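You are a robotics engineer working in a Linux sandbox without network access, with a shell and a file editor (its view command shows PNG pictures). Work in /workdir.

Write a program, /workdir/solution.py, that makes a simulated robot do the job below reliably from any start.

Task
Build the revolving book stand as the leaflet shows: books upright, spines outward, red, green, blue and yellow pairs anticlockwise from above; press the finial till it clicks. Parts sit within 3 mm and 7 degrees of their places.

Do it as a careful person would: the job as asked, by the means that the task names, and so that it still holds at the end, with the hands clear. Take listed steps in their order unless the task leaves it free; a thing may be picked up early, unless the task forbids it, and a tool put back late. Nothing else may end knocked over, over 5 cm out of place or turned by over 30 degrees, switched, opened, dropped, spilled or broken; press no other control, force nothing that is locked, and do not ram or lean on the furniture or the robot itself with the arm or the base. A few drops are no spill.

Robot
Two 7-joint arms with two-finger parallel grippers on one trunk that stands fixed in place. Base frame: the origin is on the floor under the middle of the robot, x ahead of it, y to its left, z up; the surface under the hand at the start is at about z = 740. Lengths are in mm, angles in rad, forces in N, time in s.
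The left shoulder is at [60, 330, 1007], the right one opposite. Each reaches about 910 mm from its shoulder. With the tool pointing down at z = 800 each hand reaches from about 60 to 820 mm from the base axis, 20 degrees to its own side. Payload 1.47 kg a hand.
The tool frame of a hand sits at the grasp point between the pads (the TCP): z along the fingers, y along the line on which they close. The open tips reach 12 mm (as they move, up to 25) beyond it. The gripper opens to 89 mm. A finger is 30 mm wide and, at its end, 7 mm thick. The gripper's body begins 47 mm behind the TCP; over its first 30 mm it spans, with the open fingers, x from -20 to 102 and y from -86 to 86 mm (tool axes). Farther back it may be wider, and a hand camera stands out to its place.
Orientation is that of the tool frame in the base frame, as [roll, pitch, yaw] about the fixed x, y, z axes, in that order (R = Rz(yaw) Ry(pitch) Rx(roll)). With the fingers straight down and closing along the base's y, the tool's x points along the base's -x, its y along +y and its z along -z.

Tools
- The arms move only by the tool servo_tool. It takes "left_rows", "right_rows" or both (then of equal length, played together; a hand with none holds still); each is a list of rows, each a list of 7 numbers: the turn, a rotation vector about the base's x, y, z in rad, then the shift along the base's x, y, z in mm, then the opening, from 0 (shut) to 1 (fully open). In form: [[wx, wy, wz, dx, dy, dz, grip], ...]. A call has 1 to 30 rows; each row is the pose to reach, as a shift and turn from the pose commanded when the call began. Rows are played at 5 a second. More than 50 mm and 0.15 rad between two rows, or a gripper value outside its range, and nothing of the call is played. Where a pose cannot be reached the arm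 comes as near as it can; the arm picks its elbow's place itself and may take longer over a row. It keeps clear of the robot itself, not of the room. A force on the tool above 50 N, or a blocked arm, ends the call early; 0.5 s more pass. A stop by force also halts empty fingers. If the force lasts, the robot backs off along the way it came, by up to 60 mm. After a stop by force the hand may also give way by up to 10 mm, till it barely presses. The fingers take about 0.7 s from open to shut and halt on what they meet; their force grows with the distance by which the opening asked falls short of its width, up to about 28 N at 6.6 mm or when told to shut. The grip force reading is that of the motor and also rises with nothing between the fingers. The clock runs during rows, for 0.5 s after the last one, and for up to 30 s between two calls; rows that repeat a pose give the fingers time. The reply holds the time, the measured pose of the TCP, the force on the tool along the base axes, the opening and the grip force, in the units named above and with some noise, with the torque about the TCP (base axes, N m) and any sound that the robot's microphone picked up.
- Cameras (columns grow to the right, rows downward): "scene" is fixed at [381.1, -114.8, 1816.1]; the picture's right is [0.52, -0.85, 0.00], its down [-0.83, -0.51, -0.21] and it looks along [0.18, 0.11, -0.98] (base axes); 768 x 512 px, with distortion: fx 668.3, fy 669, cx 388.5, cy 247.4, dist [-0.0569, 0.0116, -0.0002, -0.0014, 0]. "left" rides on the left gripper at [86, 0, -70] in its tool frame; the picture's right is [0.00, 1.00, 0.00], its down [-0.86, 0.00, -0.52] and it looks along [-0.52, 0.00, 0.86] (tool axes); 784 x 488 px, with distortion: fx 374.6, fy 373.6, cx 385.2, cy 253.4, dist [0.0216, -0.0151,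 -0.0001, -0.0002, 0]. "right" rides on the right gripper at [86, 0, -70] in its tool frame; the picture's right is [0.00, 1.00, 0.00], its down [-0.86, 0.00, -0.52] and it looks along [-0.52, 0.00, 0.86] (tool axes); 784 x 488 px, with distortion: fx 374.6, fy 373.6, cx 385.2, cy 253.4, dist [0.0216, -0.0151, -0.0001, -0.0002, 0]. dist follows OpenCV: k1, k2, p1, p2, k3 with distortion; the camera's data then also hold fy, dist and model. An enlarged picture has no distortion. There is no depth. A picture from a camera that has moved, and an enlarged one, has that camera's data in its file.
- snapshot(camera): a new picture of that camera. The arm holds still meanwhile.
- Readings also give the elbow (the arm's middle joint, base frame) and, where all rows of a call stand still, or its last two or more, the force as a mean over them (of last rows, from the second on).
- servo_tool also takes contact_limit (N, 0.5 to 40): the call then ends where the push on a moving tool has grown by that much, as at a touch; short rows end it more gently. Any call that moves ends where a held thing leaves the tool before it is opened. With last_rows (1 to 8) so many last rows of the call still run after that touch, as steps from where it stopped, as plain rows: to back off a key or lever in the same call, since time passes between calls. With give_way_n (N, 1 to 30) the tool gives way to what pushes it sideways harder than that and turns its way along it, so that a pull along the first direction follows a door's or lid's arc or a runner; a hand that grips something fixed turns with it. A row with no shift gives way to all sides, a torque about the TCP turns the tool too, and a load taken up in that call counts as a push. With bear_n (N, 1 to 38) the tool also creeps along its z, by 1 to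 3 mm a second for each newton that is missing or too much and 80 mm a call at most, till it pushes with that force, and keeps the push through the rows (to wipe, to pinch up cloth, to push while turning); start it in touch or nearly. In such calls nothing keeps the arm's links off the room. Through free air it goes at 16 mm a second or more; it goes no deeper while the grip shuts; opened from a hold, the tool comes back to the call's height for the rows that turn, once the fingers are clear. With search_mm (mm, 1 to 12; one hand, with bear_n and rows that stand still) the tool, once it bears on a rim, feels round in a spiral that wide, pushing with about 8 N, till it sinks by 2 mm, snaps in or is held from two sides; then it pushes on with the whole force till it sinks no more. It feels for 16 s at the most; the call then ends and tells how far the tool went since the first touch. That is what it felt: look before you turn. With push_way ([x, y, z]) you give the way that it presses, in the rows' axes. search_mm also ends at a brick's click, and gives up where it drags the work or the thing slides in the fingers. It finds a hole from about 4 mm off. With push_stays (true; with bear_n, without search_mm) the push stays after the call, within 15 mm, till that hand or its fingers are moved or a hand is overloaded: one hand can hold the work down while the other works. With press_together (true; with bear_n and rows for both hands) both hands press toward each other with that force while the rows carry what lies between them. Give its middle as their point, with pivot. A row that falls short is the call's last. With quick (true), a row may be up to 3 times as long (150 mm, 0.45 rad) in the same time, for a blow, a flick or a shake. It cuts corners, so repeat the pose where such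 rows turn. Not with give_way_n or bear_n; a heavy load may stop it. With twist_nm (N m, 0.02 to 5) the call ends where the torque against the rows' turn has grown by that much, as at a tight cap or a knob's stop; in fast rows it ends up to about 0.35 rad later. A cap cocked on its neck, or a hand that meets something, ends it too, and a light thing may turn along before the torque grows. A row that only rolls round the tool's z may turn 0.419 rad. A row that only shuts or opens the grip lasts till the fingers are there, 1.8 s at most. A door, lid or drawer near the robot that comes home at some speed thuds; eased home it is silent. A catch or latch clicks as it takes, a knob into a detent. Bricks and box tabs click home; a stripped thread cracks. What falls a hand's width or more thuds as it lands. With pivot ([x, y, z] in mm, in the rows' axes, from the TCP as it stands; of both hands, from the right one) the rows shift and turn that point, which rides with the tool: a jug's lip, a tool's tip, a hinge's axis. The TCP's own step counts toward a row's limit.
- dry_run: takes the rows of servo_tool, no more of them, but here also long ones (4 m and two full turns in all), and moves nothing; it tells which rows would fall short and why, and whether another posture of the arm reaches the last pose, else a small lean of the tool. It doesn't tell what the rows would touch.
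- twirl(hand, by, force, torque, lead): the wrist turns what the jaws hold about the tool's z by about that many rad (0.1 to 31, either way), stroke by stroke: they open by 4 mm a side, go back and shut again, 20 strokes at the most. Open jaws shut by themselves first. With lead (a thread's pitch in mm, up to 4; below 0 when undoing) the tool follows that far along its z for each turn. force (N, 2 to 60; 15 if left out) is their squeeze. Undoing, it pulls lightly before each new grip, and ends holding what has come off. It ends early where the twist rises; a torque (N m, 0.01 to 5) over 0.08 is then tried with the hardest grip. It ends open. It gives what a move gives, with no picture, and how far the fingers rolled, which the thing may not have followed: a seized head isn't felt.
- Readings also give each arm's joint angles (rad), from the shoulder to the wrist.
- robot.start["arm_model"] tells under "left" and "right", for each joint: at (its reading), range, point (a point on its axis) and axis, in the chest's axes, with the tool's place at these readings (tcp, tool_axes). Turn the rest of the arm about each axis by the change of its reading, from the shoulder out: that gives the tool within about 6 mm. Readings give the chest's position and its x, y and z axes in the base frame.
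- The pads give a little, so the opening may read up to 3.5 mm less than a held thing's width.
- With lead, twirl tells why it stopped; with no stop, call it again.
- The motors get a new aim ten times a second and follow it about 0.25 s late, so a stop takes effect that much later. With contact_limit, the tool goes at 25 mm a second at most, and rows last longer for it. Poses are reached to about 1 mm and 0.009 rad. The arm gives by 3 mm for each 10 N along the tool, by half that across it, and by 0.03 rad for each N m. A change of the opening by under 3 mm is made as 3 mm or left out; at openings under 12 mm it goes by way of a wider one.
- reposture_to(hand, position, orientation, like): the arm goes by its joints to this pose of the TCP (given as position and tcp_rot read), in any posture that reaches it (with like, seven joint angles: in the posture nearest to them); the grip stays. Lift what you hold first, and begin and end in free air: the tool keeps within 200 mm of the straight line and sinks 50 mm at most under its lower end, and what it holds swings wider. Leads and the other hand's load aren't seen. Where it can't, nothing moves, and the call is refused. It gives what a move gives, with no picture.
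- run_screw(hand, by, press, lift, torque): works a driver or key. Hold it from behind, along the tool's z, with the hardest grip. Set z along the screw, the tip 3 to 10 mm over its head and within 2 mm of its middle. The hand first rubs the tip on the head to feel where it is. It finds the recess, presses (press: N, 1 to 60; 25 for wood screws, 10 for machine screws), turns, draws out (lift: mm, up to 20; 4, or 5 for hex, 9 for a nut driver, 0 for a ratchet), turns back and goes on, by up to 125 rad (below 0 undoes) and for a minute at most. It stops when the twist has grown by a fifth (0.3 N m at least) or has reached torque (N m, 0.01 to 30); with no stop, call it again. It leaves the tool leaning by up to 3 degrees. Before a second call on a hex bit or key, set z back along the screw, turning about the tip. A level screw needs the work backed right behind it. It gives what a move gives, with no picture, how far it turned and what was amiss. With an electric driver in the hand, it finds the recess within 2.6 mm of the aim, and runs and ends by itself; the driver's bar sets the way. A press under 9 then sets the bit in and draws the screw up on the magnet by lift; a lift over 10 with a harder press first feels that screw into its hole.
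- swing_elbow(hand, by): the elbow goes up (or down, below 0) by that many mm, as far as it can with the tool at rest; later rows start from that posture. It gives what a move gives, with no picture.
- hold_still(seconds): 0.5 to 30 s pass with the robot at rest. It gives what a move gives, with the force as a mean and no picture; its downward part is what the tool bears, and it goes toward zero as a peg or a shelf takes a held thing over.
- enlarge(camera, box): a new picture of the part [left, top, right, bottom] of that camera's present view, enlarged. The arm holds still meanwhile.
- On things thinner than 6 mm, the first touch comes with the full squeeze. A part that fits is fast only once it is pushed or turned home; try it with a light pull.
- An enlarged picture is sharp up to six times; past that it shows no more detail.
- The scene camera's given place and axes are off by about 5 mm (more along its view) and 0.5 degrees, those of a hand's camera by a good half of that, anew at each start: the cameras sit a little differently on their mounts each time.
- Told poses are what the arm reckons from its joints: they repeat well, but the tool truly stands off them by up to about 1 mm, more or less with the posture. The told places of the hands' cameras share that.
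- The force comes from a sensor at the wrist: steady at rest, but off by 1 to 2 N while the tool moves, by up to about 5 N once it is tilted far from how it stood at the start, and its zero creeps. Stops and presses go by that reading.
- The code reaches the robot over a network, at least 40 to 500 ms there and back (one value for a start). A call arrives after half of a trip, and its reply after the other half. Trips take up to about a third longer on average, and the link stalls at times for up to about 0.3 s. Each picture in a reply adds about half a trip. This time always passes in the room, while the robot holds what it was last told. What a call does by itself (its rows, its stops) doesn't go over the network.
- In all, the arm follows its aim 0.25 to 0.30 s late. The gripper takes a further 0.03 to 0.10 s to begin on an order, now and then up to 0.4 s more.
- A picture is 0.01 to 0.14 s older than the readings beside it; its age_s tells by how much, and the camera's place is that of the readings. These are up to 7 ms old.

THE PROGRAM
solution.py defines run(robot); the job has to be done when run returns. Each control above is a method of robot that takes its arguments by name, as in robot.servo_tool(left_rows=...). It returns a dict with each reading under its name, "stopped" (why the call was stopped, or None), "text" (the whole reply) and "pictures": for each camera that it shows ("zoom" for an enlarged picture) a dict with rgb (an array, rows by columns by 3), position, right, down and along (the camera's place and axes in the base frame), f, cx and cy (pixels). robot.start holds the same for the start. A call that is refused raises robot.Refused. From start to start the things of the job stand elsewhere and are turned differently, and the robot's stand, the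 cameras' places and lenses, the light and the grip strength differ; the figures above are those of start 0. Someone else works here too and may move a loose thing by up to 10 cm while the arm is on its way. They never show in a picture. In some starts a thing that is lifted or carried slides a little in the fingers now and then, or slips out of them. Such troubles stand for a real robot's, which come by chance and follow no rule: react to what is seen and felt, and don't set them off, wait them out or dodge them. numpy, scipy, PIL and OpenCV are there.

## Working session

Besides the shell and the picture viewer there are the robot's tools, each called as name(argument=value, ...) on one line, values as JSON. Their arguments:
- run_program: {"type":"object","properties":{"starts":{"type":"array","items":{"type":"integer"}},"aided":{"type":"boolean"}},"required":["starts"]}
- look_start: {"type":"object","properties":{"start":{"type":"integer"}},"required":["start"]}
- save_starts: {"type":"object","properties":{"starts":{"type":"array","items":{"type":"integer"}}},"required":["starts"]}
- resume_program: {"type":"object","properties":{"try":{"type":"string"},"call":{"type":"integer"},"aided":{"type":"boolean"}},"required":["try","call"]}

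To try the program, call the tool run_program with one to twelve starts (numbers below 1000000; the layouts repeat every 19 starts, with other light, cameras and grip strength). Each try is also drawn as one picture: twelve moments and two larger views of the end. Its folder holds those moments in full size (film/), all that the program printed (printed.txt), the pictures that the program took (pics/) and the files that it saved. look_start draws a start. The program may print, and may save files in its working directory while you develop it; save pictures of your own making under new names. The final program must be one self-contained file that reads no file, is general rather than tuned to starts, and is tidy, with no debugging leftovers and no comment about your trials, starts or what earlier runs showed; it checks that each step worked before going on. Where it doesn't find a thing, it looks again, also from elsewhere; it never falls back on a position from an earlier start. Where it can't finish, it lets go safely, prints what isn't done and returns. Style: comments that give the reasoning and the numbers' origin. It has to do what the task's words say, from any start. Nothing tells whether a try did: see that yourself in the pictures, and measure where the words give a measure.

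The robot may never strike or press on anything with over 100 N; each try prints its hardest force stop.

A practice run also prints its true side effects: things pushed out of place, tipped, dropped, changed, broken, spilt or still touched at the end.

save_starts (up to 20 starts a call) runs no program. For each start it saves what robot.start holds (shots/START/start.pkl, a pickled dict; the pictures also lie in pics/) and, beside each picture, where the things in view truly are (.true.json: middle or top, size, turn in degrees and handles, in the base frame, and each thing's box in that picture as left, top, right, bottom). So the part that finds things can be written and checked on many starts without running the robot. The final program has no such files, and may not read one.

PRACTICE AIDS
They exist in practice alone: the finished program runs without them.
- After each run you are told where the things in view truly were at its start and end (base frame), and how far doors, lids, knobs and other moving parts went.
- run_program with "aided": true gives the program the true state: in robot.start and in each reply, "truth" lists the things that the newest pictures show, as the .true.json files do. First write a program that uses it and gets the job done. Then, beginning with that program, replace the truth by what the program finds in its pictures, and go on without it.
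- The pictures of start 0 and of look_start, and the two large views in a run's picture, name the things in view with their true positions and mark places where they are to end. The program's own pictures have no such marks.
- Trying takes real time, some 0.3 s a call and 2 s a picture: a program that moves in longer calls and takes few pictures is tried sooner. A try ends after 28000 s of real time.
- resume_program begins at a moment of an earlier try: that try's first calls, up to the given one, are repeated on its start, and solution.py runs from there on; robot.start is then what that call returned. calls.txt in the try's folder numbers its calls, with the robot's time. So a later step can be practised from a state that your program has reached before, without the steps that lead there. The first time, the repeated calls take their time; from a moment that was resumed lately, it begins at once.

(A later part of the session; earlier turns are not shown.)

```bash
cd /workdir && cat src/30_bench.py
```

```text
# ---------------------------------------------------------------------------------------------
# The workbench: what stands where, and taking things up.
# ---------------------------------------------------------------------------------------------

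# Where the TCP goes (x, y, heading) for the pictures that cover each arm's half of the table.
LOOKOUTS = {"left": [(330, 290, -0.4), (400, 20, 0.3), (580, 130, 0.0), (520, 330, -1.5)],
            "right": [(330, -480, 0.4), (330, -200, -0.3), (600, -250, 0.0), (530, -520, 1.5)]}
FINDERS = {FOOT: find_foot, LOWER_DECK: find_lower_deck, TOP_DECK: find_top_deck, PARTITION: find_partitions,
           RING: find_ring, FINIAL: find_finial, BOOK: find_books, POST: find_posts}
PARTS_OF = {"left": list(FINDERS)[:6], "right": list(FINDERS)[6:]}
KIT = ([(shape, None) for shape in [FOOT, RING, LOWER_DECK, TOP_DECK, FINIAL] + [PARTITION, POST] * 4]
       + [(BOOK, cover) for cover in PAIRS * 2])
# The support of a fit from which a thing counts as seen, and the least that will do with other signs.
SEEN, FAINT = 0.45, 0.27
# Places on the lower deck, whose four sides are alike. The books' places come from fitting the
# leaflet's drawings: spines flush with the partition's end.
SIDES = [upright([0, 0, 0], side * PI / 2) for side in range(4)]
PARTITION_SEATS = [side @ upright([*SLOT_AT, PLATE - SLOT_DEPTH]) for side in SIDES]
POST_SEATS = [side @ upright([HOLE_AT, HOLE_AT, PLATE - PIN_DEPTH]) for side in SIDES]
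BOOK_SEATS = [[side @ upright([44.8, y, PLATE]) for y in (7.7, 39.6)] for side in SIDES]


def rest(thing, eye):
    """Pictures tell lean and distance least well, so a thing that is nearly level at nearly the
    height of a known surface is put there, along the line of sight. A post that does not lie
    leans in its rack, or in the mouth of its hole."""
    leans = thing.shape is POST and thing.pose.R[2, 2] > 0.7
    if norm(thing.slant) < 0.035 and not leans:
        thing.turn_by(thing.slant)
    above = min((thing.bottom - level for level in (TABLE, TRAY + 2 * leans, DECK_SEAT + PLATE - 3.5 * leans)), key=abs)
    if abs(above) < 4:
        way = thing.middle - eye
        thing.pose = thing.pose.shifted(-above * way / way[2])


def times_seen(thing, views):
    return sum(view.sees(thing.cloud).mean() for view in views)


class Bench:
    def __init__(self, robot):
        self.robot, self.left, self.right = robot, Hand(robot, "left"), Hand(robot, "right")
        self.loose, self.built = [], []
        self.overviews = {"left": [], "right": []}
        self.table = None
        self.deck = None                    # the uppermost deck that is on the spindle
        self.working = self.trying = None   # the arm at work, and the pose it is going for
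        # Within one step: where a lost part may well be, poses that failed, places that proved empty.
        self.hints, self.tried, self.doubted = [], [], []

    @property
    def spindle(self):
        hubs = [self.deck] if self.deck else self.loose_ones(FOOT)
        return at_height(hubs[0].pose.p, TABLE) if hubs else np.zeros(3)

    def loose_ones(self, shape, cover=None):
        return [thing for thing in self.loose if thing.shape is shape and cover in (None, thing.cover)]

    def built_at(self, shape, seat):
        return [thing for thing in self.built if thing.shape is shape and norm(thing.seat.p - seat.p) < 12]

    def others(self, *things):
        return [other for other in self.loose + self.built if other not in things]

    def obstacles(self, *ignored):
        return np.vstack([thing.cloud for thing in self.others(*ignored) + self.table.fixtures])

    def missing(self):
        return list((Counter(KIT) - Counter((thing.shape, thing.cover) for thing in self.others())).elements())

    def lacks(self, hand):
        return any(shape in PARTS_OF[hand.side] for shape, _ in self.missing())

    def use(self, hand):
        """Only one arm works at a time; the other waits at its own side of the table."""
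        if self.working not in (None, hand):
            self.park(self.working)
        self.working = hand

    def park(self, hand):
        hand.travel(tool_pose([300, 570 * hand.sign, 1060], 0.0))

    # ----- Looking -----

    def fit(self, thing, views, shift, rise, lean, yaw, guess=None):
        """Fits a thing whose place, height, lean and yaw are known to about these amounts."""
        guess = thing.at(guess or thing.pose)
        spread = np.sqrt(np.square([[shift, shift, rise], [lean, lean, yaw]]) @ guess.pose.R ** 2).ravel()
        spread[5] *= not isinstance(thing.shape, Turned)
        near = [other for other in self.others(thing, self.working.thing) if norm(other.middle - guess.middle) < 170]
        return best_fit(thing.shape, guess.pose, views, spread, thing.shape.middle, near)

    def recognise(self, thing, views, doubt=3.0, fallen=False):
        """Fits a thing that is known to within `doubt` mm and returns the support."""
        guesses, lean, yaw = [thing.pose], 0.015 if thing.shape in (POST, PARTITION) else 0.004, 0.015 * doubt
        if fallen or norm(thing.slant) > 0.03:
            lean = yaw = 0.1 if fallen else yaw
        if thing.shape is FINIAL and not fallen:
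            # It is too small to tell from afar which way round it lies.
            floor = at_height(thing.middle, thing.bottom)
            guesses, yaw = guesses + [upright(floor)] + [lying_finial(floor, k * PI / 3) for k in range(6)], 0.35
        fit = max((self.fit(thing, views, doubt, 3, lean, yaw, guess) for guess in guesses), key=lambda f: f.support)
        if fit.support > FAINT:
            thing.pose = fit.pose
            thing.simplify()
        return fit.support

    def read_book(self, book, views):
        """Tells a book's cover, turns its pose the right way round and up, and returns the support.
        Glare can wash a cover out, so what is known of the book holds unless the views gainsay it."""
        screens, lean, ways = self.others(book), 0.004 if norm(book.slant) < 0.03 else 0.03, []
        trust = 0.08 if book.cover else 0
        book.cover = cover_of(book, views, screens)
        if not book.cover:
            return 0.0
        for way, bonus in ((book.at(book.pose), trust), (book.at(book.pose @ BOOK_REVERSED), 0)):
            if label_is_low(way, views, screens):
                way.turn_by([PI, 0, 0])
            fit = self.fit(book, views, 1.5, 2, lean, 0.03, way.pose)
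            ways.append((fit.support + 0.3 * spine_evidence(book.at(fit.pose), views, screens) + bonus, fit))
        fit = max(ways, key=lambda pair: pair[0])[1]
        book.pose = fit.pose
        return fit.support

    def take_stock(self, views, shapes, fallen=False):
        """Looks for the missing things of these shapes: places that fit by colour, then by outline."""
        for shape in shapes:
            wanted = [cover for kind, cover in self.missing() if kind is shape]
            if not wanted:
                continue
            plan = Plan(views, self.others() + self.table.boards, self.table.area)
            trials = [(score, pose, False) for score, pose in FINDERS[shape](plan)]
            trials += [(0.55, hint.pose, False) for hint in self.hints + self.table.racked if hint.shape is shape]
            for cover in set(wanted) if fallen else []:
                rivals = {other for _, other in self.missing()} - {cover, None}
                trials += [(score, pose, True) for score, pose in find_fallen(
                    Thing(shape, Pose(), cover), views, self.others() + self.table.fixtures, rivals, self.table.area)]
            rated = []
            for score, pose, anyhow in trials:
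                thing = Thing(shape, pose)
                if not self.taken(thing):
                    support = self.recognise(thing, views, 3, anyhow)
                    if shape is BOOK and anyhow and support > FAINT:
                        support = self.read_book(thing, views)
                        support -= cloth_evidence(thing, views, self.others()) if thing.cover == "blue" else 0
                    # One view alone is easily fooled, as by a tray's rim seen end on.
                    score += support - 0.3 * max(1.8 - times_seen(thing, views), 0)
                    score -= 0.15 * sum(norm(place - thing.middle) < 10 for place in self.doubted)
                    if support > FAINT and score > 1.0:
                        rated.append((score, thing))
            found = []
            for _, thing in sorted(rated, key=lambda pair: -pair[0]):
                if len(found) < len(wanted) and not self.taken(thing) and self.possible(thing):
                    found.append(thing)
                    self.loose.append(thing)
            for book in found if shape is BOOK else []:
                self.read_book(book, views)
                if not book.cover or sum(thing.cover == book.cover for thing in self.others()) > 2:
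                    self.loose.remove(book)

    def taken(self, thing):
        """Whether a supposed thing is only a known one over again, or a drawing on the leaflet."""
        return (any(distances(thing.middle[None], board.cloud)[0] < 8 for board in self.table.boards)
                or any(norm(thing.middle - other.middle) < 20 and FOOT not in (other.shape, thing.shape)
                       for other in self.others()))

    def possible(self, thing):
        """Whether a thing can truly be there: not sunk into the table or into another part."""
        cloud = thing.cloud
        return (thing.bottom > TABLE - 7 and (thing.stands or thing.shape not in BROAD)
                and sum((gaps_to(cloud, other.pose, other.shape.boxes) == 0).mean() for other in self.others(thing)) < 0.15)

    def restock(self, views, things, shapes, fallen):
        """Checks that these things are still where they were, and looks for those that are not."""
        for thing in things:
            if self.recognise(thing, views) < SEEN:
                self.loose.remove(thing)
        self.take_stock(views, shapes, fallen)

    def survey(self, hand, attempt=0):
        """Looks over an arm's half of the table, on later attempts from other places."""
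        self.use(hand)
        aside = turn_z(2.4 * attempt)[:, 1] * 50 * (attempt > 1)
        views = []
        for x, y, heading in LOOKOUTS[hand.side]:
            lookout = tool_pose(aside + [x, y, 1070], heading, CAMERA_TILT)
            if not views and not self.overviews[hand.side]:
                hand.straighten(lookout)
            hand.travel(lookout, opening=0)
            views.append(hand.look())
        hand.balance = np.median([view.felt_balance() for view in views], axis=0)
        self.overviews[hand.side] = views
        self.review(hand, attempt > 0)

    def review(self, hand, fallen=False):
        """Lists what an arm's overviews show: its own parts, or after a mishap any that are missing."""
        self.table = Table(self.overviews["left"] + self.overviews["right"])
        own = PARTS_OF[hand.side]
        self.restock(self.overviews[hand.side], [thing for thing in self.loose if thing.shape in own],
                     FINDERS if fallen else own, fallen)

    def look_round(self, hand, place, attempt=0):
        """Looks at a place from four sides, and finds out afresh what lies there."""
        views, points = [], self.obstacles()
        headings = np.array([-2.3, -0.77, 0.77, 2.3]) + 0.45 * np.sin(2.4 * attempt)
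        for heading in hand.bearing(place) + headings * (1 if hand.wrist() < 0 else -1):
            # The place shows between the open fingers, which hide only the far corners.
            tool = tool_pose(at_height(place, 960) + 40 * turn_z(heading)[:, 0], heading)
            with suppress(OutOfReach):
                self.view_from(hand, points, tool, FULL_OPENING)
            views.append(hand.look())
        if self.deck and norm((self.spindle - place)[:2]) < 220:
            if self.see_stand(views) and self.deck.shape is LOWER_DECK:
                self.see_posts(views)
        self.restock(views, [thing for thing in self.loose if norm((thing.middle - place)[:2]) < 140], FINDERS, True)

    def see_stand(self, views):
        """Measures the deck, which turns freely on its ring, with all that is on it; True if seen."""
        def likeness(pose):
            parts = [thing.at(pose @ thing.seat) for thing in self.built if thing.seat]
            return sum(np.r_[0, view.shows(part.colours[-1], part.cloud[part.cloud[:, 2] > TOP_SEAT - 35])].mean()
                       + Fit(part.shape, part.pose, [view], np.zeros(6)).support for part in parts for view in views)

        fit = self.fit(self.deck, views, 0.8, 0.5, 0.004, 0.04)
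        pose = fit.pose
        if fit.support < 0.6:
            fit = max((self.fit(self.deck, views, 3, 0.5, 0.004, 0.08, self.deck.pose @ upright([0, 0, 0], yaw))
                       for yaw in np.arange(-0.7, 0.71, 0.14)), key=lambda fit: fit.support)
            # The deck looks the same after a quarter turn, but what stands on it does not.
            pose = max((fit.pose @ upright([0, 0, 0], k * PI / 2) for k in range(4)),
                       key=lambda pose: likeness(pose) - 0.3 * pose.angle_to(self.deck.pose))
        if fit.support < SEEN:
            return False
        self.deck.pose = pose
        for thing in self.built:
            if thing.seat:
                thing.pose = pose @ thing.seat
        return True

    def see_posts(self, views):
        """A falling part can make a post jump in its hole and keel over. One with under half the usual
        support of 0.7 counts as missing, and a missing one may lean any way out of an empty hole."""
        for seat in POST_SEATS:
            for post in self.built_at(POST, seat):
                if times_seen(post, views) > 1.5 and self.fit(post, views, 0.5, 0.5, 0.015, 0.015).support < 0.35:
                    self.built.remove(post)
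            if (POST, None) in self.missing() and not self.built_at(POST, seat):
                self.hints.append(Thing(POST, self.deck.pose @ seat))
                for yaw, lean in itertools.product(np.arange(18) * PI / 9, (0.3, 0.6, 0.9)):
                    guess = self.deck.pose @ seat @ Pose(4 * UP, turn_z(yaw) @ turn([0, lean, 0]))
                    fit = best_fit(POST, guess, views, np.array([1.5, 1.5, 1.5, 0.1, 0.1, 0]), 2 * UP, self.others())
                    if fit.support > SEEN and norm(fit.step[:3]) < 5:
                        self.hints.append(Thing(POST, fit.pose))

    def view_from(self, hand, points, tool, opening):
        """Travels to a pose for a picture, drawing back from the leaflet if need be."""
        tool = hand.lifted(hand.within_reach(tool))
        while clearance(points, tool, opening) < 20:
            tool = tool.shifted([-10, 0, 5])
        hand.travel(tool, opening=opening)

    def calibrate_on(self, hand, deck):
        """Looks at the lower deck from four sides and from one step back."""
        self.use(hand)
        bearing, height = hand.bearing(deck.pose.p), max(deck.pose.p[2] + 190, CROSSING + 25)
        fits = []
        for heading, back in ((-2.2, 0), (-0.7, 0), (0, 100), (0.8, 0), (2.3, 0)):
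            place = at_height(deck.pose.p, height + back / 4) - back * turn_z(bearing)[:, 0]
            hand.travel(tool_pose(place, bearing + heading), opening=48)
            fits.append(self.fit(deck, [hand.look()], 5, 4, 0.01, 0.04))
            if fits[-1].support < 0.65:
                raise Trouble("the lower deck is not where it was seen")
            deck.pose = fits[-1].pose
        deck.pose, misfit = calibrate(hand, fits, DECK_SEAT if self.deck else TRAY)
        if misfit > 1.0:
            hand.mount = Pose()
            raise Trouble("the views of the lower deck disagree")

    # ----- Taking things up and putting them down -----

    def failures(self, tool, within):
        return sum(norm(tool.p - other.p) < within and tool.angle_to(other) < 0.4 for other in self.tried)

    def rate_grasps(self, hand, grasps, points, least_room=1.5):
        """Those grasps that have room and have not failed twice, the best first, with their worth."""
        rated = []
        for grasp in grasps:
            room, tries = hand.room(points, grasp.shifted(UP * grasp.by_touch), grasp.opening), self.failures(grasp, 12)
            if room > least_room and tries < 2:
                rated.append((min(room, 12) + 4 * min(room, 2.5) - grasp.cost - 6 * tries - hand.strain(grasp)
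                              - 1.2 * abs(hand.wrist(grasp) - hand.wrist()), grasp))
        return sorted(rated, key=lambda pair: -pair[0])

    def choose(self, hand, thing, grasps):
        """Settles on a grasp; True if it is one of `grasps`, not just one to move the thing by."""
        def within_reach(grasps, least_room):
            rated = self.rate_grasps(hand, grasps, points, least_room)
            return list(itertools.islice((pair for pair in rated if hand.find_way(points, pair[1])), 20))
        points = self.obstacles(thing)
        wanted = within_reach(grasps(thing), 1.5)
        rated = wanted or within_reach(any_grasps(thing), 0.5) or within_reach(askew_grasps(thing, self.spindle), 0.5)
        self.trying = hand.best_of(rated, 20) if rated else None
        return bool(wanted)

    def lost(self, thing):
        self.loose.remove(thing)
        self.doubted.append(thing.middle)
        return Trouble(f"the {thing.shape.name} is not where it was seen")

    def sight(self, hand, thing, grasps):
        """Looks closely from beside and then from just above the grasp. Where the two lines of sight
        cross is the thing's height. The closer look comes last, as things may be moved meanwhile."""
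        points, eyes, lines = self.obstacles(thing), [], []
        for first in (True, False):
            self.choose(hand, thing, grasps)
            outward = np.arctan2(*(thing.middle - self.spindle)[1::-1]) + len(self.tried)
            grasp = self.trying or Grasp(tool_pose(thing.middle, outward), 30, 40)
            tool = tool_pose(at_height(grasp([0, 0, 20]), thing.top + 45), heading_of(grasp))
            if first:
                self.view_from(hand, points, hand.beside(tool, 45).shifted(35 * UP), grasp.opening)
            else:
                while clearance(points, tool, grasp.opening) < 15:
                    tool = tool.shifted(5 * UP)
                hand.travel(tool, opening=grasp.opening)
            view, cover = hand.look(np.vstack([thing.cloud + 6 * first, thing.cloud - 6 * first])), thing.cover
            support = self.recognise(thing, [view], 3 if first else 1.5)
            if first and cover and support > FAINT:
                support = self.read_book(thing, [view])
            if support < SEEN or thing.cover != cover:
                raise self.lost(thing)
            eyes.append(view.camera.p)
            lines.append(thing.middle - view.camera.p)
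        share = np.linalg.lstsq(np.c_[lines[0], -lines[1]], eyes[1] - eyes[0], rcond=None)[0][1]
        thing.pose = thing.pose.shifted((share - 1) * lines[1])
        rest(thing, eyes[1])
        if not self.possible(thing):
            raise self.lost(thing)
        if hand.room(points, grasp, grasp.opening) < 5:
            view = hand.look()
            for other in self.others(thing, *self.built):
                if norm(other.middle - thing.middle) < 80 and self.recognise(other, [view], 1.5) > SEEN:
                    rest(other, view.camera.p)

    def pick(self, hand, thing):
        """Takes a thing by the chosen grasp and lifts it clear of its rack or neighbours."""
        grasp, way = self.trying, self.trying.way
        ready = grasp.shifted(way / way[2] * (hand.aim.p[2] - 12 - grasp.p[2]))
        if hand.aim.angle_to(ready) > 0.2:
            ready = grasp.shifted(way / way[2] * (thing.top + 10 - lowest(grasp, finger_boxes(grasp.opening))))
            hand.travel(hand.lifted(ready), opening=grasp.opening)
            blocked = hand.feel(ready, 25, 5)
        else:
            blocked = hand.go(ready, opening=grasp.opening)
        idle = hand.force, hand.twist
        if blocked or (hand.feel(grasp, 25, 5) and (hand.pose.p - grasp.p) @ way > 2.5):
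            raise Trouble(f"the fingers met something on their way to the {thing}")
        hand.set_opening(0)
        if not grasp.width - 3.5 < hand.opening < (grasp.opening if grasp.askew else grasp.width + 3.5):
            hand.set_opening(grasp.opening)
            raise Trouble(f"the fingers missed the {thing}")
        # The pads square the thing to the line on which they close, and centre it.
        closing = hand.pose.R[:, 1]
        thing.turn_by(np.cross(grasp.R[:, 1], closing) @ thing.pose.R)
        if thing.shape in SAME_UPSIDE_DOWN and thing.pose.R[:, 2] @ grasp.R[:, 2] > 0:
            thing.turn_by([0, PI, 0])
        hand.thing, hand.grasp, self.trying = thing, grasp, None
        hand.hold(thing.pose.shifted(closing * ((hand.pose.p - thing.middle) @ closing)))
        thing.home = thing.pose
        self.hints.append(thing.at(thing.home))
        self.trace_load(hand)
        hand.draw_out(way, *idle)

    def take(self, user, thing, grasps=work_grasps):
        """Takes a thing by one of `grasps`, after moving it or standing it up if none has room."""
        for _ in range(5):
            hand = self.fetcher(user, thing)
            self.use(hand)
            self.sight(hand, thing, grasps)
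            ready = self.choose(hand, thing, grasps)
            if not self.trying:
                self.make_room(hand, thing)
                continue
            self.pick(hand, thing)
            if ready and hand is user:
                return
            self.set_aside(hand)
            if thing.shape is BOOK and thing.home.R[2, 2] < 0.85:
                # Its label may have been out of sight while it lay.
                hand.travel(thing.pose @ tool_pose([90, 0, 200], 0.0) if thing.stands else hand.aim)
                self.read_book(thing, [hand.look(thing.cloud)])
        raise Trouble(f"the {thing} cannot be got ready")

    def make_room(self, hand, thing):
        """Puts aside a loose part that hems a thing in: one that frees it, or else the nearest.
        A post stays in its rack, as it cannot stand elsewhere."""
        def can_take(part, *without):
            return bool(self.rate_grasps(hand, any_grasps(part), self.obstacles(part, *without)))
        near = [other for other in self.others(thing, *self.built) if norm(other.middle - thing.middle) < 130
                and not (other.shape in (FOOT, POST) and other.stands) and can_take(other)]
        if not near:
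            self.tried = []
            raise Trouble(f"there is no room for the fingers round the {thing}")
        self.take(hand, max(near, key=lambda other: (can_take(thing, other), -norm(other.middle - thing.middle))),
                  any_grasps)
        self.set_aside(hand)

    def fetcher(self, user, thing):
        """The other arm brings over what lies at the end of this one's reach, if only it can."""
        nearer = self.left if thing.middle[1] > 0 else self.right
        if nearer is not user and norm((thing.middle - SHOULDER[user.side])[:2]) > 600:
            points = self.obstacles(thing)
            for grasps, hand in itertools.product((any_grasps(thing), askew_grasps(thing, self.spindle)), (user, nearer)):
                if any(hand.find_way(points, grasp) for _, grasp in self.rate_grasps(hand, grasps, points)):
                    return hand
        return user

    def fit_load(self, hand, shape, view, shift, swing, guess=None):
        """Fits the load, which may have shifted along and swung about the tool's axes by so much."""
        spread = (np.array([shift, swing]) @ abs(hand.held.R)).ravel()
        return best_fit(shape, guess or hand.thing.pose, [view], spread, hand.held.inverse()(PADS))

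    def trace_load(self, hand):
        """Notes where the load's crosswise edges show before it is lifted, to tell a slide by."""
        shape, view = hand.thing.shape, hand.look(hand.thing.cloud)
        fit = self.fit_load(hand, shape, view, [0.4, 0.5, 0.4], [0.005] * 3)
        if fit.support > SEEN:
            hand.hold(fit.pose)
        for edges in (Edges(shape, hand.thing.pose, view).traced(), shape.edges):
            hand.trace = Shape(shape.name, None, [edges[abs(edges[:, 3:] @ hand.held.R[1]) > 0.6]], [], shape.boxes)
            if len(hand.trace.edges) > 12:
                break

    def see_load(self, hand):
        """Measures how the load sits now. Edges abound, so a slide is believed only if it explains
        three further samples, and any other shift, as from a knock, only if it explains eight."""
        view, slides, rated = hand.look(hand.thing.cloud), np.arange(1.2, 18, 0.3), []
        evidence = np.array([Edges(hand.trace, hand.slid(by), view).evidence() for by in slides])
        evidence *= evidence == ndimage.maximum_filter1d(evidence, 7)
        for doubt, by, play in [(0, 0, 0.2), (8, 0, 2.5),
                                *[(3 + 0.1 * by, by, 0.2 + 0.06 * by) for by in slides[evidence.argsort()[-3:]]]]:
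            fit = self.fit_load(hand, hand.trace, view, [play, 0, play], [0, play / 70, 0], hand.slid(by))
            rated.append((fit.edges[0].evidence() - doubt - 0.3 * fit.stretch, fit.pose))
        hand.hold(max(rated, key=lambda pair: pair[0])[1])
        fit = self.fit_load(hand, hand.thing.shape, view, [0, 0.4, 0], [0.005, 0, 0.005])
        if fit.support < FAINT:
            raise Trouble(f"the {hand.thing} does not sit in the fingers as it should")
        hand.hold(fit.pose)

    def put(self, hand, z, limit):
        """Lowers the load till it rests; True if that is at the height `z`. One that seems to stop
        short may only have slid down in the fingers."""
        hand.lower(z, limit)
        if hand.thing.pose.p[2] > z + 2.5:
            self.see_load(hand)
        return hand.thing.pose.p[2] < z + 3

    def set_down(self, hand, goal):
        hand.travel(hand.lifted(hand.holding_at(goal)))
        if not hand.feel(hand.holding_at(goal.shifted(UP * 24)), 25, 6):
            hand.settle(goal.shifted(UP * 22))
            hand.lower(goal.p[2], 3)
        hand.release()
        hand.go(hand.aim.shifted(UP * 30), speed=60)
        hand.rise()

    def spots(self, foot=None):
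        """Places on the table, and how much bare felt there is round each."""
        places, bare = self.table.spots(foot)
        return places, np.minimum(bare, distances(places, self.obstacles(foot, self.working.thing)))

    def set_aside(self, hand):
        """Puts the load on a roomy spot, away from the stand to be, turned so that the arm that
        builds it in can take it."""
        thing, (places, bare) = hand.thing, self.spots()
        user = self.left if thing.shape in PARTS_OF["left"] else self.right
        points = np.vstack([self.obstacles(thing)] + [TOP_DECK.cloud + at_height(self.spindle, z)
                                                      for z in np.linspace(DECK_SEAT, TOP_SEAT, 3)])
        lack = (3 * np.maximum(thing.shape.size.max() / 2 + 20 - bare, 0)
                + np.maximum(200 - distances(places, self.spindle[None]), 0)
                + np.maximum(90 - distances(places, points[points[:, 2] > DECK_SEAT + 8]), 0)
                + np.maximum(abs(distances(places, SHOULDER[user.side][None]) - 470) - 160, 0)
                + np.maximum(distances(places, SHOULDER[hand.side][None]) - 680, 0)
                + 0.02 * distances(places, thing.middle[None]))
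        rated = []
        for _ in range(6):
            place, least = places[lack.argmin()], lack.min()
            lack[distances(places, place[None]) < 60] = 999
            for heading in np.arange(12) * PI / 6:
                tool = tool_pose(place, heading, hand.grasp.set_tilt)
                there = thing.at(tool @ hand.held)
                tool = tool.shifted(place - at_height(there.middle, there.bottom))
                there = thing.at(tool @ hand.held)
                there.simplify()
                room = hand.room(points, tool, hand.grasp.opening)
                later = self.rate_grasps(user, work_grasps(there), points)
                rated.append((room + 20 * min(room, 4) - hand.strain(tool) - 0.5 * least - 20 * self.failures(tool, 60)
                              + (later[0][0] if later else -15), tool))
        self.trying = hand.best_of(rated, 25)
        self.set_down(hand, self.trying @ hand.held)
        thing.simplify()
        rest(thing, thing.middle + UP)
```

```bash
cd /workdir && cat src/40_job.py
```

```text
# ---------------------------------------------------------------------------------------------
# The leaflet's steps.
# ---------------------------------------------------------------------------------------------

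ATTEMPTS = 12


def next_offset(misses, offset, pushed, pitch):
    """Where to aim after a miss. A tapered lead-in pushes the load toward its hole, so such a push
    is followed, twice at most. Else the aims spread outward evenly, as a sunflower's seeds lie."""
    if 0.5 < norm(pushed[:2]) < 2 and misses % 3:
        return offset + 1.5 * at_height(pushed, 0)
    return pitch * np.sqrt(misses) * turn_z(2.4 * misses)[:, 0]


class Job(Bench):
    """Each step starts from what is seen to be there, so it can be repeated after a mishap."""

    def __init__(self, robot):
        super().__init__(robot)
        self.flaws = {}
        # A picture with nothing usable in it may only fail deep in the arithmetic.
        self.troubles = Trouble, robot.Refused, ValueError, IndexError, cv2.error

    def steps(self):
        left, right = self.left, self.right
        # Side 2 faces the robot, as the red pair faces the reader in the leaflet.
        books = [(f"{cover} book {number + 1}", cover, seat)
                 for side, cover in enumerate(PAIRS) for number, seat in enumerate(BOOK_SEATS[(side + 2) % 4])]
        return [("looking the kit over", left, self.look_over),
                ("the foot", left, self.site_foot),
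                ("the bearing ring", left, self.fit_ring),
                ("the lower deck", left, self.fit_lower_deck),
                ("setting up the right camera", right, self.set_up_right),
                *[(f"partition {side + 1}", left, partial(self.fit_partition, side)) for side in range(4)],
                *[(f"post {side + 1}", right, partial(self.fit_post, side)) for side in range(4)],
                *[(book[0], right, partial(self.fit_book, *book)) for book in books],
                ("checking the posts", right, self.check_posts),
                *[(f"checking {book[0]}", right, partial(self.fit_book, *book)) for book in reversed(books)],
                *[(f"checking partition {side + 1}", left, partial(self.right_partition, side)) for side in range(4)],
                ("the top deck", left, self.fit_top_deck),
                ("the finial", left, self.fit_finial)]

    def work(self, steps):
        for done, step in enumerate(steps):
            if not self.attempt(*step):
                print("Not done:", ", ".join(name for name, _, _ in steps[done:]))
                break
        for flaw in self.flaws.values():
            print("Not right:", flaw)
        for hand in (self.left, self.right):
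            for action in (self.free, self.let_go, self.park):
                try:
                    action(hand)
                except self.troubles as trouble:
                    print(f"clearing the {hand.side} hand: {trouble}")

    def attempt(self, name, hand, step):
        """Does a step; after any trouble it frees the hand, looks afresh and tries again."""
        self.hints, self.tried, self.doubted = [], [], []
        place = None
        for attempt in range(ATTEMPTS):
            idle = None
            try:
                if attempt and self.table:
                    self.recover(hand, place, attempt)
                self.use(hand)
                idle = hand.aim
                step()
                return True
            except self.troubles as trouble:
                print(f"{name}, attempt {attempt + 1}: {trouble}")
                self.tried += [self.trying] if self.trying else []
                self.trying = None
                if not attempt or idle not in (None, hand.aim):
                    place = self.working.pose.p
        return False

    def recover(self, hand, place, attempt):
        """Looks where the trouble arose, and over ever more of the table while a part is missing."""
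        self.free(self.working)
        self.use(hand)
        self.look_round(hand, place, attempt)
        for looker in (hand, self.left if hand is self.right else self.right):
            if self.lacks(hand):
                self.survey(looker, attempt)

    def free(self, hand):
        """Puts a load back where it came from. After a slip the fingers may have shut on the spindle."""
        if hand.thing:
            self.set_down(hand, hand.thing.home)
        elif hand.opening > hand.asked_opening + 3:
            hand.set_opening(hand.opening + 9)

    def let_go(self, hand):
        """The last resort: lowers a load where it is until it rests."""
        if hand.thing:
            hand.lower(TABLE)
            hand.release()

    def wanted(self, shape, cover=None, ease=lambda thing: 0):
        """A loose part of a kind: one that has fallen beside the stand, where it may be in the way,
        or else the easiest."""
        found = self.loose_ones(shape, cover)
        if not found:
            raise Trouble(f"no {Thing(shape, None, cover)} is in sight")
        return max(found, key=lambda thing: (norm((thing.middle - self.spindle)[:2]) < 150, ease(thing)))

    def arrived(self, shape, goal, cover=None, within=(3, 3, 4)):
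        """A loose part that is at its place already, as when it slipped on the last stretch."""
        self.hints.append(Thing(shape, goal))
        return next((thing for thing in self.loose_ones(shape, cover) if thing.pose.R[2, 2] > 0.995
                     and (abs(goal.inverse()(thing.pose.p)) < within).all()), None)

    def leave(self, hand, goal):
        """Lets go, and looks whether the part sits within 3 mm of its place."""
        thing = hand.thing
        hand.release()
        hand.rise(CROSSING + 30 * (thing.shape is TOP_DECK))
        thing.pose = goal
        for aside, least in ((0, SEEN), (45, FAINT)):
            if aside:
                hand.go(hand.beside(hand.aim, aside))
            fit = self.fit(thing, [hand.look(thing.cloud)], 0.5, 0.5, 0.015, 0.015)
            if fit.support > least and norm(fit.pose.p - goal.p) < 3:
                thing.pose = fit.pose
                return
        raise Trouble(f"the {thing} does not sit in its place")

    def build_in(self, thing, seat=None):
        self.loose.remove(thing)
        self.built.append(thing)
        thing.seat = seat

    def look_over(self):
        for hand in (self.right, self.left):
            if not self.overviews[hand.side]:
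                self.survey(hand)
        self.calibrate_on(self.left, self.wanted(LOWER_DECK))
        self.loose = [thing for thing in self.loose if thing.shape is LOWER_DECK or thing.shape in PARTS_OF["right"]]
        self.review(self.left)

    def set_up_right(self):
        self.calibrate_on(self.right, self.deck)
        self.loose = [thing for thing in self.loose if thing.shape in PARTS_OF["left"]]
        # A part that has been overlooked could be knocked over on the way to its neighbour.
        for attempt in range(3):
            self.survey(self.right, attempt)
            if not self.lacks(self.right):
                break

    # ----- Parts that go over the spindle -----

    def site_foot(self):
        """The foot stays where it is if both arms reach all round it, nothing tall is near and it
        does not hem the finial in; else it goes to the nearest bare spot where that holds."""
        foot = self.wanted(FOOT)
        places, bare = self.spots(foot)
        places = np.vstack([foot.pose.p, places[bare > 76]])
        tall = self.obstacles(foot)
        lack = (np.maximum(135 - distances(places, tall[tall[:, 2] > DECK_SEAT + 8]), 0)
                + np.maximum(distances(places, SHOULDER["left"][None]) - 610, 0)
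                + np.maximum(distances(places, SHOULDER["right"][None]) - 540, 0))
        for finial in self.loose_ones(FINIAL):
            if not self.rate_grasps(self.left, any_grasps(finial), self.obstacles(finial), 3):
                lack += np.maximum(115 - distances(places, finial.middle[None]), 0)
        best = np.argmin(lack + 0.02 * distances(places, places[:1]) + 5 * (np.arange(len(places)) > 0))
        if best:
            self.take(self.left, foot)
            self.set_down(self.left, upright(places[best], foot.pose.yaw))
            for ring in self.loose_ones(RING):
                if norm(ring.pose.p - places[0]) < 30:
                    ring.pose = ring.pose.shifted(places[best] - places[0])

    def see_foot(self, hand, yaw, aside):
        """Finds the spindle, with the load held so far aside as not to hide the foot."""
        foot = self.wanted(FOOT)
        hand.travel(hand.beside(hand.holding_at(upright(at_height(self.spindle, CROSSING), yaw)), aside))
        fit = self.fit(foot, [hand.look(foot.cloud)], 2.5, 0, 0, 0, upright(self.spindle))
        if fit.support < SEEN:
            self.loose.remove(foot)
            raise Trouble("the foot is not where it was")
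        foot.pose = fit.pose

    def thread(self, hand, yaw, z):
        """Lowers the load over the spindle, whose tip is a lead-in of 2 mm, to the height z."""
        thing, offset = hand.thing, np.zeros(3)
        hand.travel(hand.holding_at(upright(at_height(self.spindle, SPINDLE_TOP + 18), yaw)))
        for count in range(12):
            if count % 3 == 0:
                self.see_load(hand)
                if thing.shape is FINIAL:
                    self.see_deck(hand)
            hand.settle(upright(at_height(self.spindle + offset, SPINDLE_TOP + 2.5), yaw))
            before = thing.pose.p
            if self.put(hand, z, 5):
                return
            offset = next_offset(count + 1, offset, thing.pose.p - before, 1.0)
            hand.go(hand.aim.shifted(UP * (SPINDLE_TOP + 8 - thing.pose.p[2])), speed=60)
        raise Trouble(f"the {thing} does not go down the spindle")

    def fit_ring(self):
        self.site_foot()
        hand, height = self.left, TABLE + FOOT_HEIGHT
        if not self.arrived(RING, upright(at_height(self.spindle, height)), within=6):
            ring = self.wanted(RING)
            self.take(hand, ring)
            self.see_foot(hand, ring.pose.yaw, 0)
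            # The spindle nears the palm 68 mm down; from there the ring slides the rest by itself.
            self.thread(hand, ring.pose.yaw, SPINDLE_TOP - 66)
            self.leave(hand, upright(at_height(self.spindle, height)))

    def fit_lower_deck(self):
        hand, foot, deck = self.left, self.wanted(FOOT), self.wanted(LOWER_DECK)
        if not self.arrived(LOWER_DECK, upright(at_height(self.spindle, DECK_SEAT))):
            self.fit_ring()
            # The stand would cover, or bar the gripper from, a finial that lies close by.
            finial = self.wanted(FINIAL)
            if norm((finial.middle - self.spindle)[:2]) < 175:
                self.take(hand, finial, any_grasps)
                self.set_aside(hand)
            self.take(hand, deck)
            self.see_foot(hand, 0.0, 175)
            self.thread(hand, 0.0, DECK_SEAT)
            self.leave(hand, upright(at_height(self.spindle, DECK_SEAT)))
        self.deck = deck
        self.loose = [thing for thing in self.loose if thing.shape not in (FOOT, RING, LOWER_DECK)]
        self.built = [foot, Thing(RING, foot.pose.shifted(UP * FOOT_HEIGHT)), deck]

    def fit_top_deck(self):
        hand, top = self.left, self.wanted(TOP_DECK)
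        if not self.arrived(TOP_DECK, upright(at_height(self.spindle, TOP_SEAT), self.deck.pose.yaw)):
            # The top deck will hide the stand, so this hand measures it beforehand.
            hand.travel(tool_pose(at_height(self.spindle, 980), hand.bearing(self.spindle)), opening=FULL_OPENING)
            self.see_deck(hand)
            self.take(hand, top)
            yaw = top.pose.yaw + wrap(self.deck.pose.yaw - top.pose.yaw, PI / 2)
            self.thread(hand, yaw, TOP_SEAT)
            self.leave(hand, upright(at_height(self.spindle, TOP_SEAT), yaw))
        for thing in self.built:
            thing.seat = top.pose.inverse() @ thing.pose
        self.build_in(top)
        self.deck = top

    def fit_finial(self):
        hand, goal = self.left, upright(at_height(self.spindle, FINIAL_SEAT))
        if any(finial.top < SPINDLE_TOP + 8 for finial in self.loose_ones(FINIAL)) or not self.see_finial(hand, goal):
            self.take(hand, self.wanted(FINIAL))
            hand.clicked = False
            # A tilted hand clears the top deck only across the middle of a side.
            yaws = self.deck.pose.yaw - heading_of(hand.holding_at(goal)) + np.arange(4) * PI / 2
            self.thread(hand, self.easiest(hand, [upright(goal.p + UP * 20, yaw) for yaw in yaws]).yaw, SPINDLE_TOP - 7)
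            hand.release(50)
            if not self.see_finial(hand, goal):
                raise Trouble("the finial is not on the spindle")
        self.press_finial(hand)
        if not (hand.clicked and self.see_finial(hand, goal)):
            raise Trouble("the finial has not clicked home")

    def see_finial(self, hand, goal):
        """Goes above the spindle; True if the finial stands on it."""
        hand.rise(SPINDLE_TOP + 45)
        hand.travel(tool_pose(at_height(goal.p, SPINDLE_TOP + 70), hand.bearing(goal.p)), opening=50)
        return best_fit(FINIAL, goal, [hand.look(goal(FINIAL.cloud))], np.array([1, 1, 2, 0.02, 0.02, 0])).support > 0.6

    def press_finial(self, hand):
        """Presses with the shut fingertips, about 4 N harder at each step, until the click is heard.
        The arm bends sideways under the push, so it is steered not to drag the stand along."""
        hand.set_opening(0)
        above, idle = hand.aim, hand.force
        hand.feel(above.shifted(-UP * 18), 25, 4)
        hand.feel(above.shifted(-UP * 32), 7, 4)
        for _ in range(16):
            push = hand.force - idle
            if hand.clicked or push[2] > 37:
                break
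            hand.play(hand.leg(hand.aim, hand.aim.shifted(at_height(0.15 * push, -2)), 4))
        hand.go(above, speed=60)

    # ----- Parts that stand on the lower deck -----

    def see_deck(self, hand):
        view = hand.look(self.deck.cloud)
        if not self.see_stand([view]):
            raise Trouble("the stand is not where it was")
        return view

    def easiest(self, hand, goals):
        """Of like goals the one with room for the hand, the camera outward and the wrist at ease."""
        points, rated = self.obstacles(hand.thing), []
        for goal in goals:
            tool, outward = hand.holding_at(goal), at_height(goal.p - self.spindle, 0)
            rated.append((min(hand.room(points, tool, hand.grasp.opening), 10) - 0.3 * hand.strain(tool)
                          - tool.R[2, 2] * tool.R[:, 0] @ outward / (norm(outward) + 1), tool))
        return hand.best_of(rated, 5) @ hand.held

    def carry(self, hand, goal):
        """Brings the load above its place on the deck. It goes low and round the stand, on the side
        away from the table's edge, so as not to be carried over the work."""
        end = hand.lifted(hand.holding_at(goal), POST_TIPS + 12)
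        start, goal = (complex(*(pose.p - self.spindle)[:2]) for pose in (hand.aim, end))
        if abs(start) < 160 or max(hand.aim.R[2, 2], end.R[2, 2]) > -0.99:
            return hand.travel(end)
        tops = [thing.top for thing in self.others(hand.thing, *self.built)]
        hand.rise(max([TRAY + 70] + tops + [TRAY + shape.size[2] for shape, _ in self.missing()]) + 14)
        first, last = np.angle(start), np.angle(goal)
        if abs(last - first) > 3.4 and abs(last) > 2.4:
            last = first + wrap(last - first)
        # The way meets and leaves a circle of 160 mm round the spindle along its tangents.
        last = np.clip(first, last - 0.9, last + 0.9)
        first += np.clip(last - first, *np.arccos(160 / abs(start)) * np.array([-1, 1]))
        via = [at_height(self.spindle + 160 * turn_z(angle)[:, 0], hand.aim.p[2])
               for angle in np.linspace(first, last, 8)]
        high = Pose(at_height(via[-1], max(end.p[2], hand.aim.p[2])), end.R)
        hand.go(high, via)
        hand.ease()
        hand.go(end)

    def plug(self, hand, shape, seat, turns, within):
        """Sets a partition or post into its 9 mm deep socket. Sliding it about would only turn the
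        deck along, so after a miss it is lifted and tried again a little to one side."""
        thing = self.arrived(shape, self.deck.pose @ seat)
        if not thing:
            thing = self.wanted(shape)
            self.take(hand, thing)
            seat = self.deck.pose.inverse() @ self.easiest(
                hand, [self.deck.pose @ seat @ upright([0, 0, 0], 2 * PI * k / turns) for k in range(turns)])
            self.carry(hand, self.deck.pose @ seat)
            self.see_load(hand)
            self.see_deck(hand)
            offset, pitch = np.zeros(3), 0.33 if hand.aim.R[2, 2] < -0.99 else 0.8
            for count in range(24):
                if count % 3 == 0:
                    hand.go(hand.holding_at(self.deck.pose @ seat.shifted(at_height(0.1 * seat.p, 26))), speed=120)
                    self.see_load(hand)
                    self.see_deck(hand)
                goal = self.deck.pose @ seat
                hand.settle(goal.shifted(UP * 11 + offset), within)
                before = thing.pose.p
                if self.put(hand, goal.p[2], 7 if count else 4):
                    break
                offset = next_offset(count + 1, offset, thing.pose.p - before, pitch)
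                hand.go(hand.aim.shifted(UP * (goal.p[2] + 12 - thing.pose.p[2])))
            else:
                raise Trouble(f"the {thing} does not go into the deck")
            self.leave(hand, goal)
        self.build_in(thing, seat)

    def fit_partition(self, side):
        self.plug(self.left, PARTITION, PARTITION_SEATS[side], 2, 0.35)

    def right_partition(self, side):
        """A partition has so much play in its slot that a jolt can leave it leaning by 4 degrees, its
        middle 3 mm off. The fingers, closed almost onto its top, set it upright again."""
        hand, name = self.left, f"partition {side + 1}"
        thing = [thing for thing in self.built if thing.shape is PARTITION][side]
        heading = min((0, PI), key=lambda heading: hand.strain(top_grasp(thing, heading)))
        for _ in range(3):
            hand.travel(hand.lifted(top_grasp(thing, heading)), opening=26)
            view = self.see_deck(hand)
            fit = max((self.fit(thing, [view], 0.4, 0.3, 0.008, 0.01, nudged(thing.pose, [0, 0, 0, lean, 0, 0], 4.5 * UP))
                       for lean in (0, -0.07, 0.07)), key=lambda fit: fit.support)
            if fit.support > SEEN and fit.pose.angle_to(thing.pose) < 0.035:
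                return
            # The tips stay 3 mm above the books.
            if hand.feel(top_grasp(thing, heading, higher=19), 25, 4):
                raise Trouble(f"the fingers met something on their way to {name}")
            hand.set_opening(6.5)
            hand.set_opening(26)
        self.flaws[name] = f"{name} does not stand upright"

    def fit_post(self, side):
        if not self.built_at(POST, POST_SEATS[side]):
            self.plug(self.right, POST, POST_SEATS[side], 16, 0.6)

    def refit_posts(self):
        for side in range(4):
            self.fit_post(side)

    def check_posts(self):
        self.look_round(self.right, self.spindle)
        self.refit_posts()

    def fit_book(self, name, cover, seat):
        """Brings a book to its seat; if one is there already, sees that it has not been disturbed."""
        hand = self.right
        if self.loose_ones(POST):
            self.refit_posts()
        for book in self.built_at(BOOK, seat):
            self.built.remove(book)
            self.loose.append(book)
        book = self.arrived(BOOK, self.deck.pose @ seat @ Pose([12, 0, 0]), cover, (20, 5, 4))
        if not book or book.pose.angle_to(self.deck.pose @ seat) > 0.25:
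            book = self.wanted(BOOK, cover, lambda book: max(
                [-99] + [worth for worth, _ in self.rate_grasps(hand, book_grasps(book), self.obstacles(book))]))
            self.take(hand, book)
            self.shelve(hand, seat @ Pose([BOOK_OUT, 0, 0]))
        off = self.push_book(hand, book, seat)
        self.flaws.pop(name, None)
        if norm(off.p) > 3 or abs(off.yaw) > np.radians(7):
            self.flaws[name] = f"{name} stands {norm(off.p):.1f} mm and {abs(np.degrees(off.yaw)):.0f} degrees off"
        self.build_in(book, seat @ off)

    def shelve(self, hand, seat):
        """Stands the book in the hand on the deck. It comes down leaning 2 degrees outward, onto the
        deck's edge, so that it settles inward when let go and cannot rock off."""
        self.hints.append(Thing(BOOK, self.deck.pose @ seat))
        seat = nudged(seat, [0, 0, 0, 0, 0.035, 0], BOOK.middle)
        self.carry(hand, self.deck.pose @ seat)
        self.see_load(hand)
        self.see_deck(hand)
        hand.settle(self.deck.pose @ seat.shifted(UP * 92), 1.0)
        if hand.feel(hand.holding_at(self.deck.pose @ seat.shifted(UP * 16)), 25, 4):
            raise Trouble(f"the {hand.thing} met something on its way down")
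        self.see_load(hand)
        self.see_deck(hand)
        goal = self.deck.pose @ seat
        for _ in range(4):
            hand.settle(goal.shifted(UP * 5))
            hand.lower(goal.p[2], 3)
            # A book that has sagged in the fingers meanwhile leans the wrong way.
            self.see_load(hand)
            if hand.thing.pose.p[2] < goal.p[2] + 3 and hand.thing.pose.angle_to(goal) < 0.035:
                hand.release(30)
                return hand.go(hand.aim.shifted(goal.R[:, 0] * 8 + UP * 22), speed=60)
        raise Trouble(f"the {hand.thing} does not go down onto the deck")

    def see_book(self, hand, book, seat):
        """How a book on the deck stands against its seat."""
        was = self.deck.pose.inverse() @ book.pose
        view = self.see_deck(hand)
        guess = self.deck.pose @ upright(at_height(was.p, PLATE), was.yaw)
        fit = self.fit(book, [view], 1.2, 0.2, 0.004, 0.03, guess)
        if fit.support < 0.65:
            fit = max(fit, self.fit(book, [view], 4, 0.2, 0.004, 0.06, guess), key=lambda fit: fit.support)
        if fit.support < SEEN:
            raise Trouble(f"the {book} does not stand on the deck")
        book.pose = fit.pose
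        if spine_evidence(book, [view], self.others(book)) < -0.4:
            book.pose = book.pose @ BOOK_REVERSED
            raise Trouble(f"the {book} stands with its spine inward")
        if label_is_low(book, [view], self.others(book)):
            book.turn_by([PI, 0, 0])
            raise Trouble(f"the {book} stands on its head")
        return (self.deck.pose @ seat).inverse() @ book.pose

    def push_book(self, hand, book, seat):
        """Pushes a book home by its spine, 14 mm above the deck so that it cannot tip. The sides
        of the two fingertips, a little apart, keep it square. Returns how it then stands."""
        opening = 12.0
        tips = tool_pose([25, 0, 14], 0.0, -0.14) @ Pose([15, 0, -tip_reach(opening)])
        hand.travel(hand.lifted(self.deck.pose @ seat @ tips), opening=opening)
        off = self.see_book(hand, book, seat)
        for _ in range(4):
            if off.p[0] < 1.5:
                break
            # The spine follows about half of the tips' sideways travel. A book that needs much
            # steering is pushed halfway, and looked at again.
            goal, aside = self.deck.pose @ seat, off([25, 0, 0])[1]
            out = 12 if off.p[0] > 17 and (abs(aside) > 0.9 or abs(off.yaw) > 0.017) else 0.5
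            start = goal @ Pose([off.p[0] + 4, aside, 0]) @ tips
            hand.go(hand.lifted(start, POST_TIPS))
            if hand.feel(start, 25, 5):
                raise Trouble(f"the fingers met something on their way to the {book}")
            hand.feel(goal @ Pose([out, aside - np.clip(1.8 * aside, -4, 4), 0]) @ tips, 15, 6)
            book.pose = goal @ Pose([goal.inverse()((hand.pose @ tips.inverse()).p)[0], 0, 0])
            hand.go(hand.aim.shifted(goal.R[:, 0] * 8), speed=60)
            hand.rise()
            off = self.see_book(hand, book, seat)
        if off.p[0] > 3:
            raise Trouble(f"the {book} does not go home")
        return off


def run(robot):
    job = Job(robot)
    job.work(job.steps())
```

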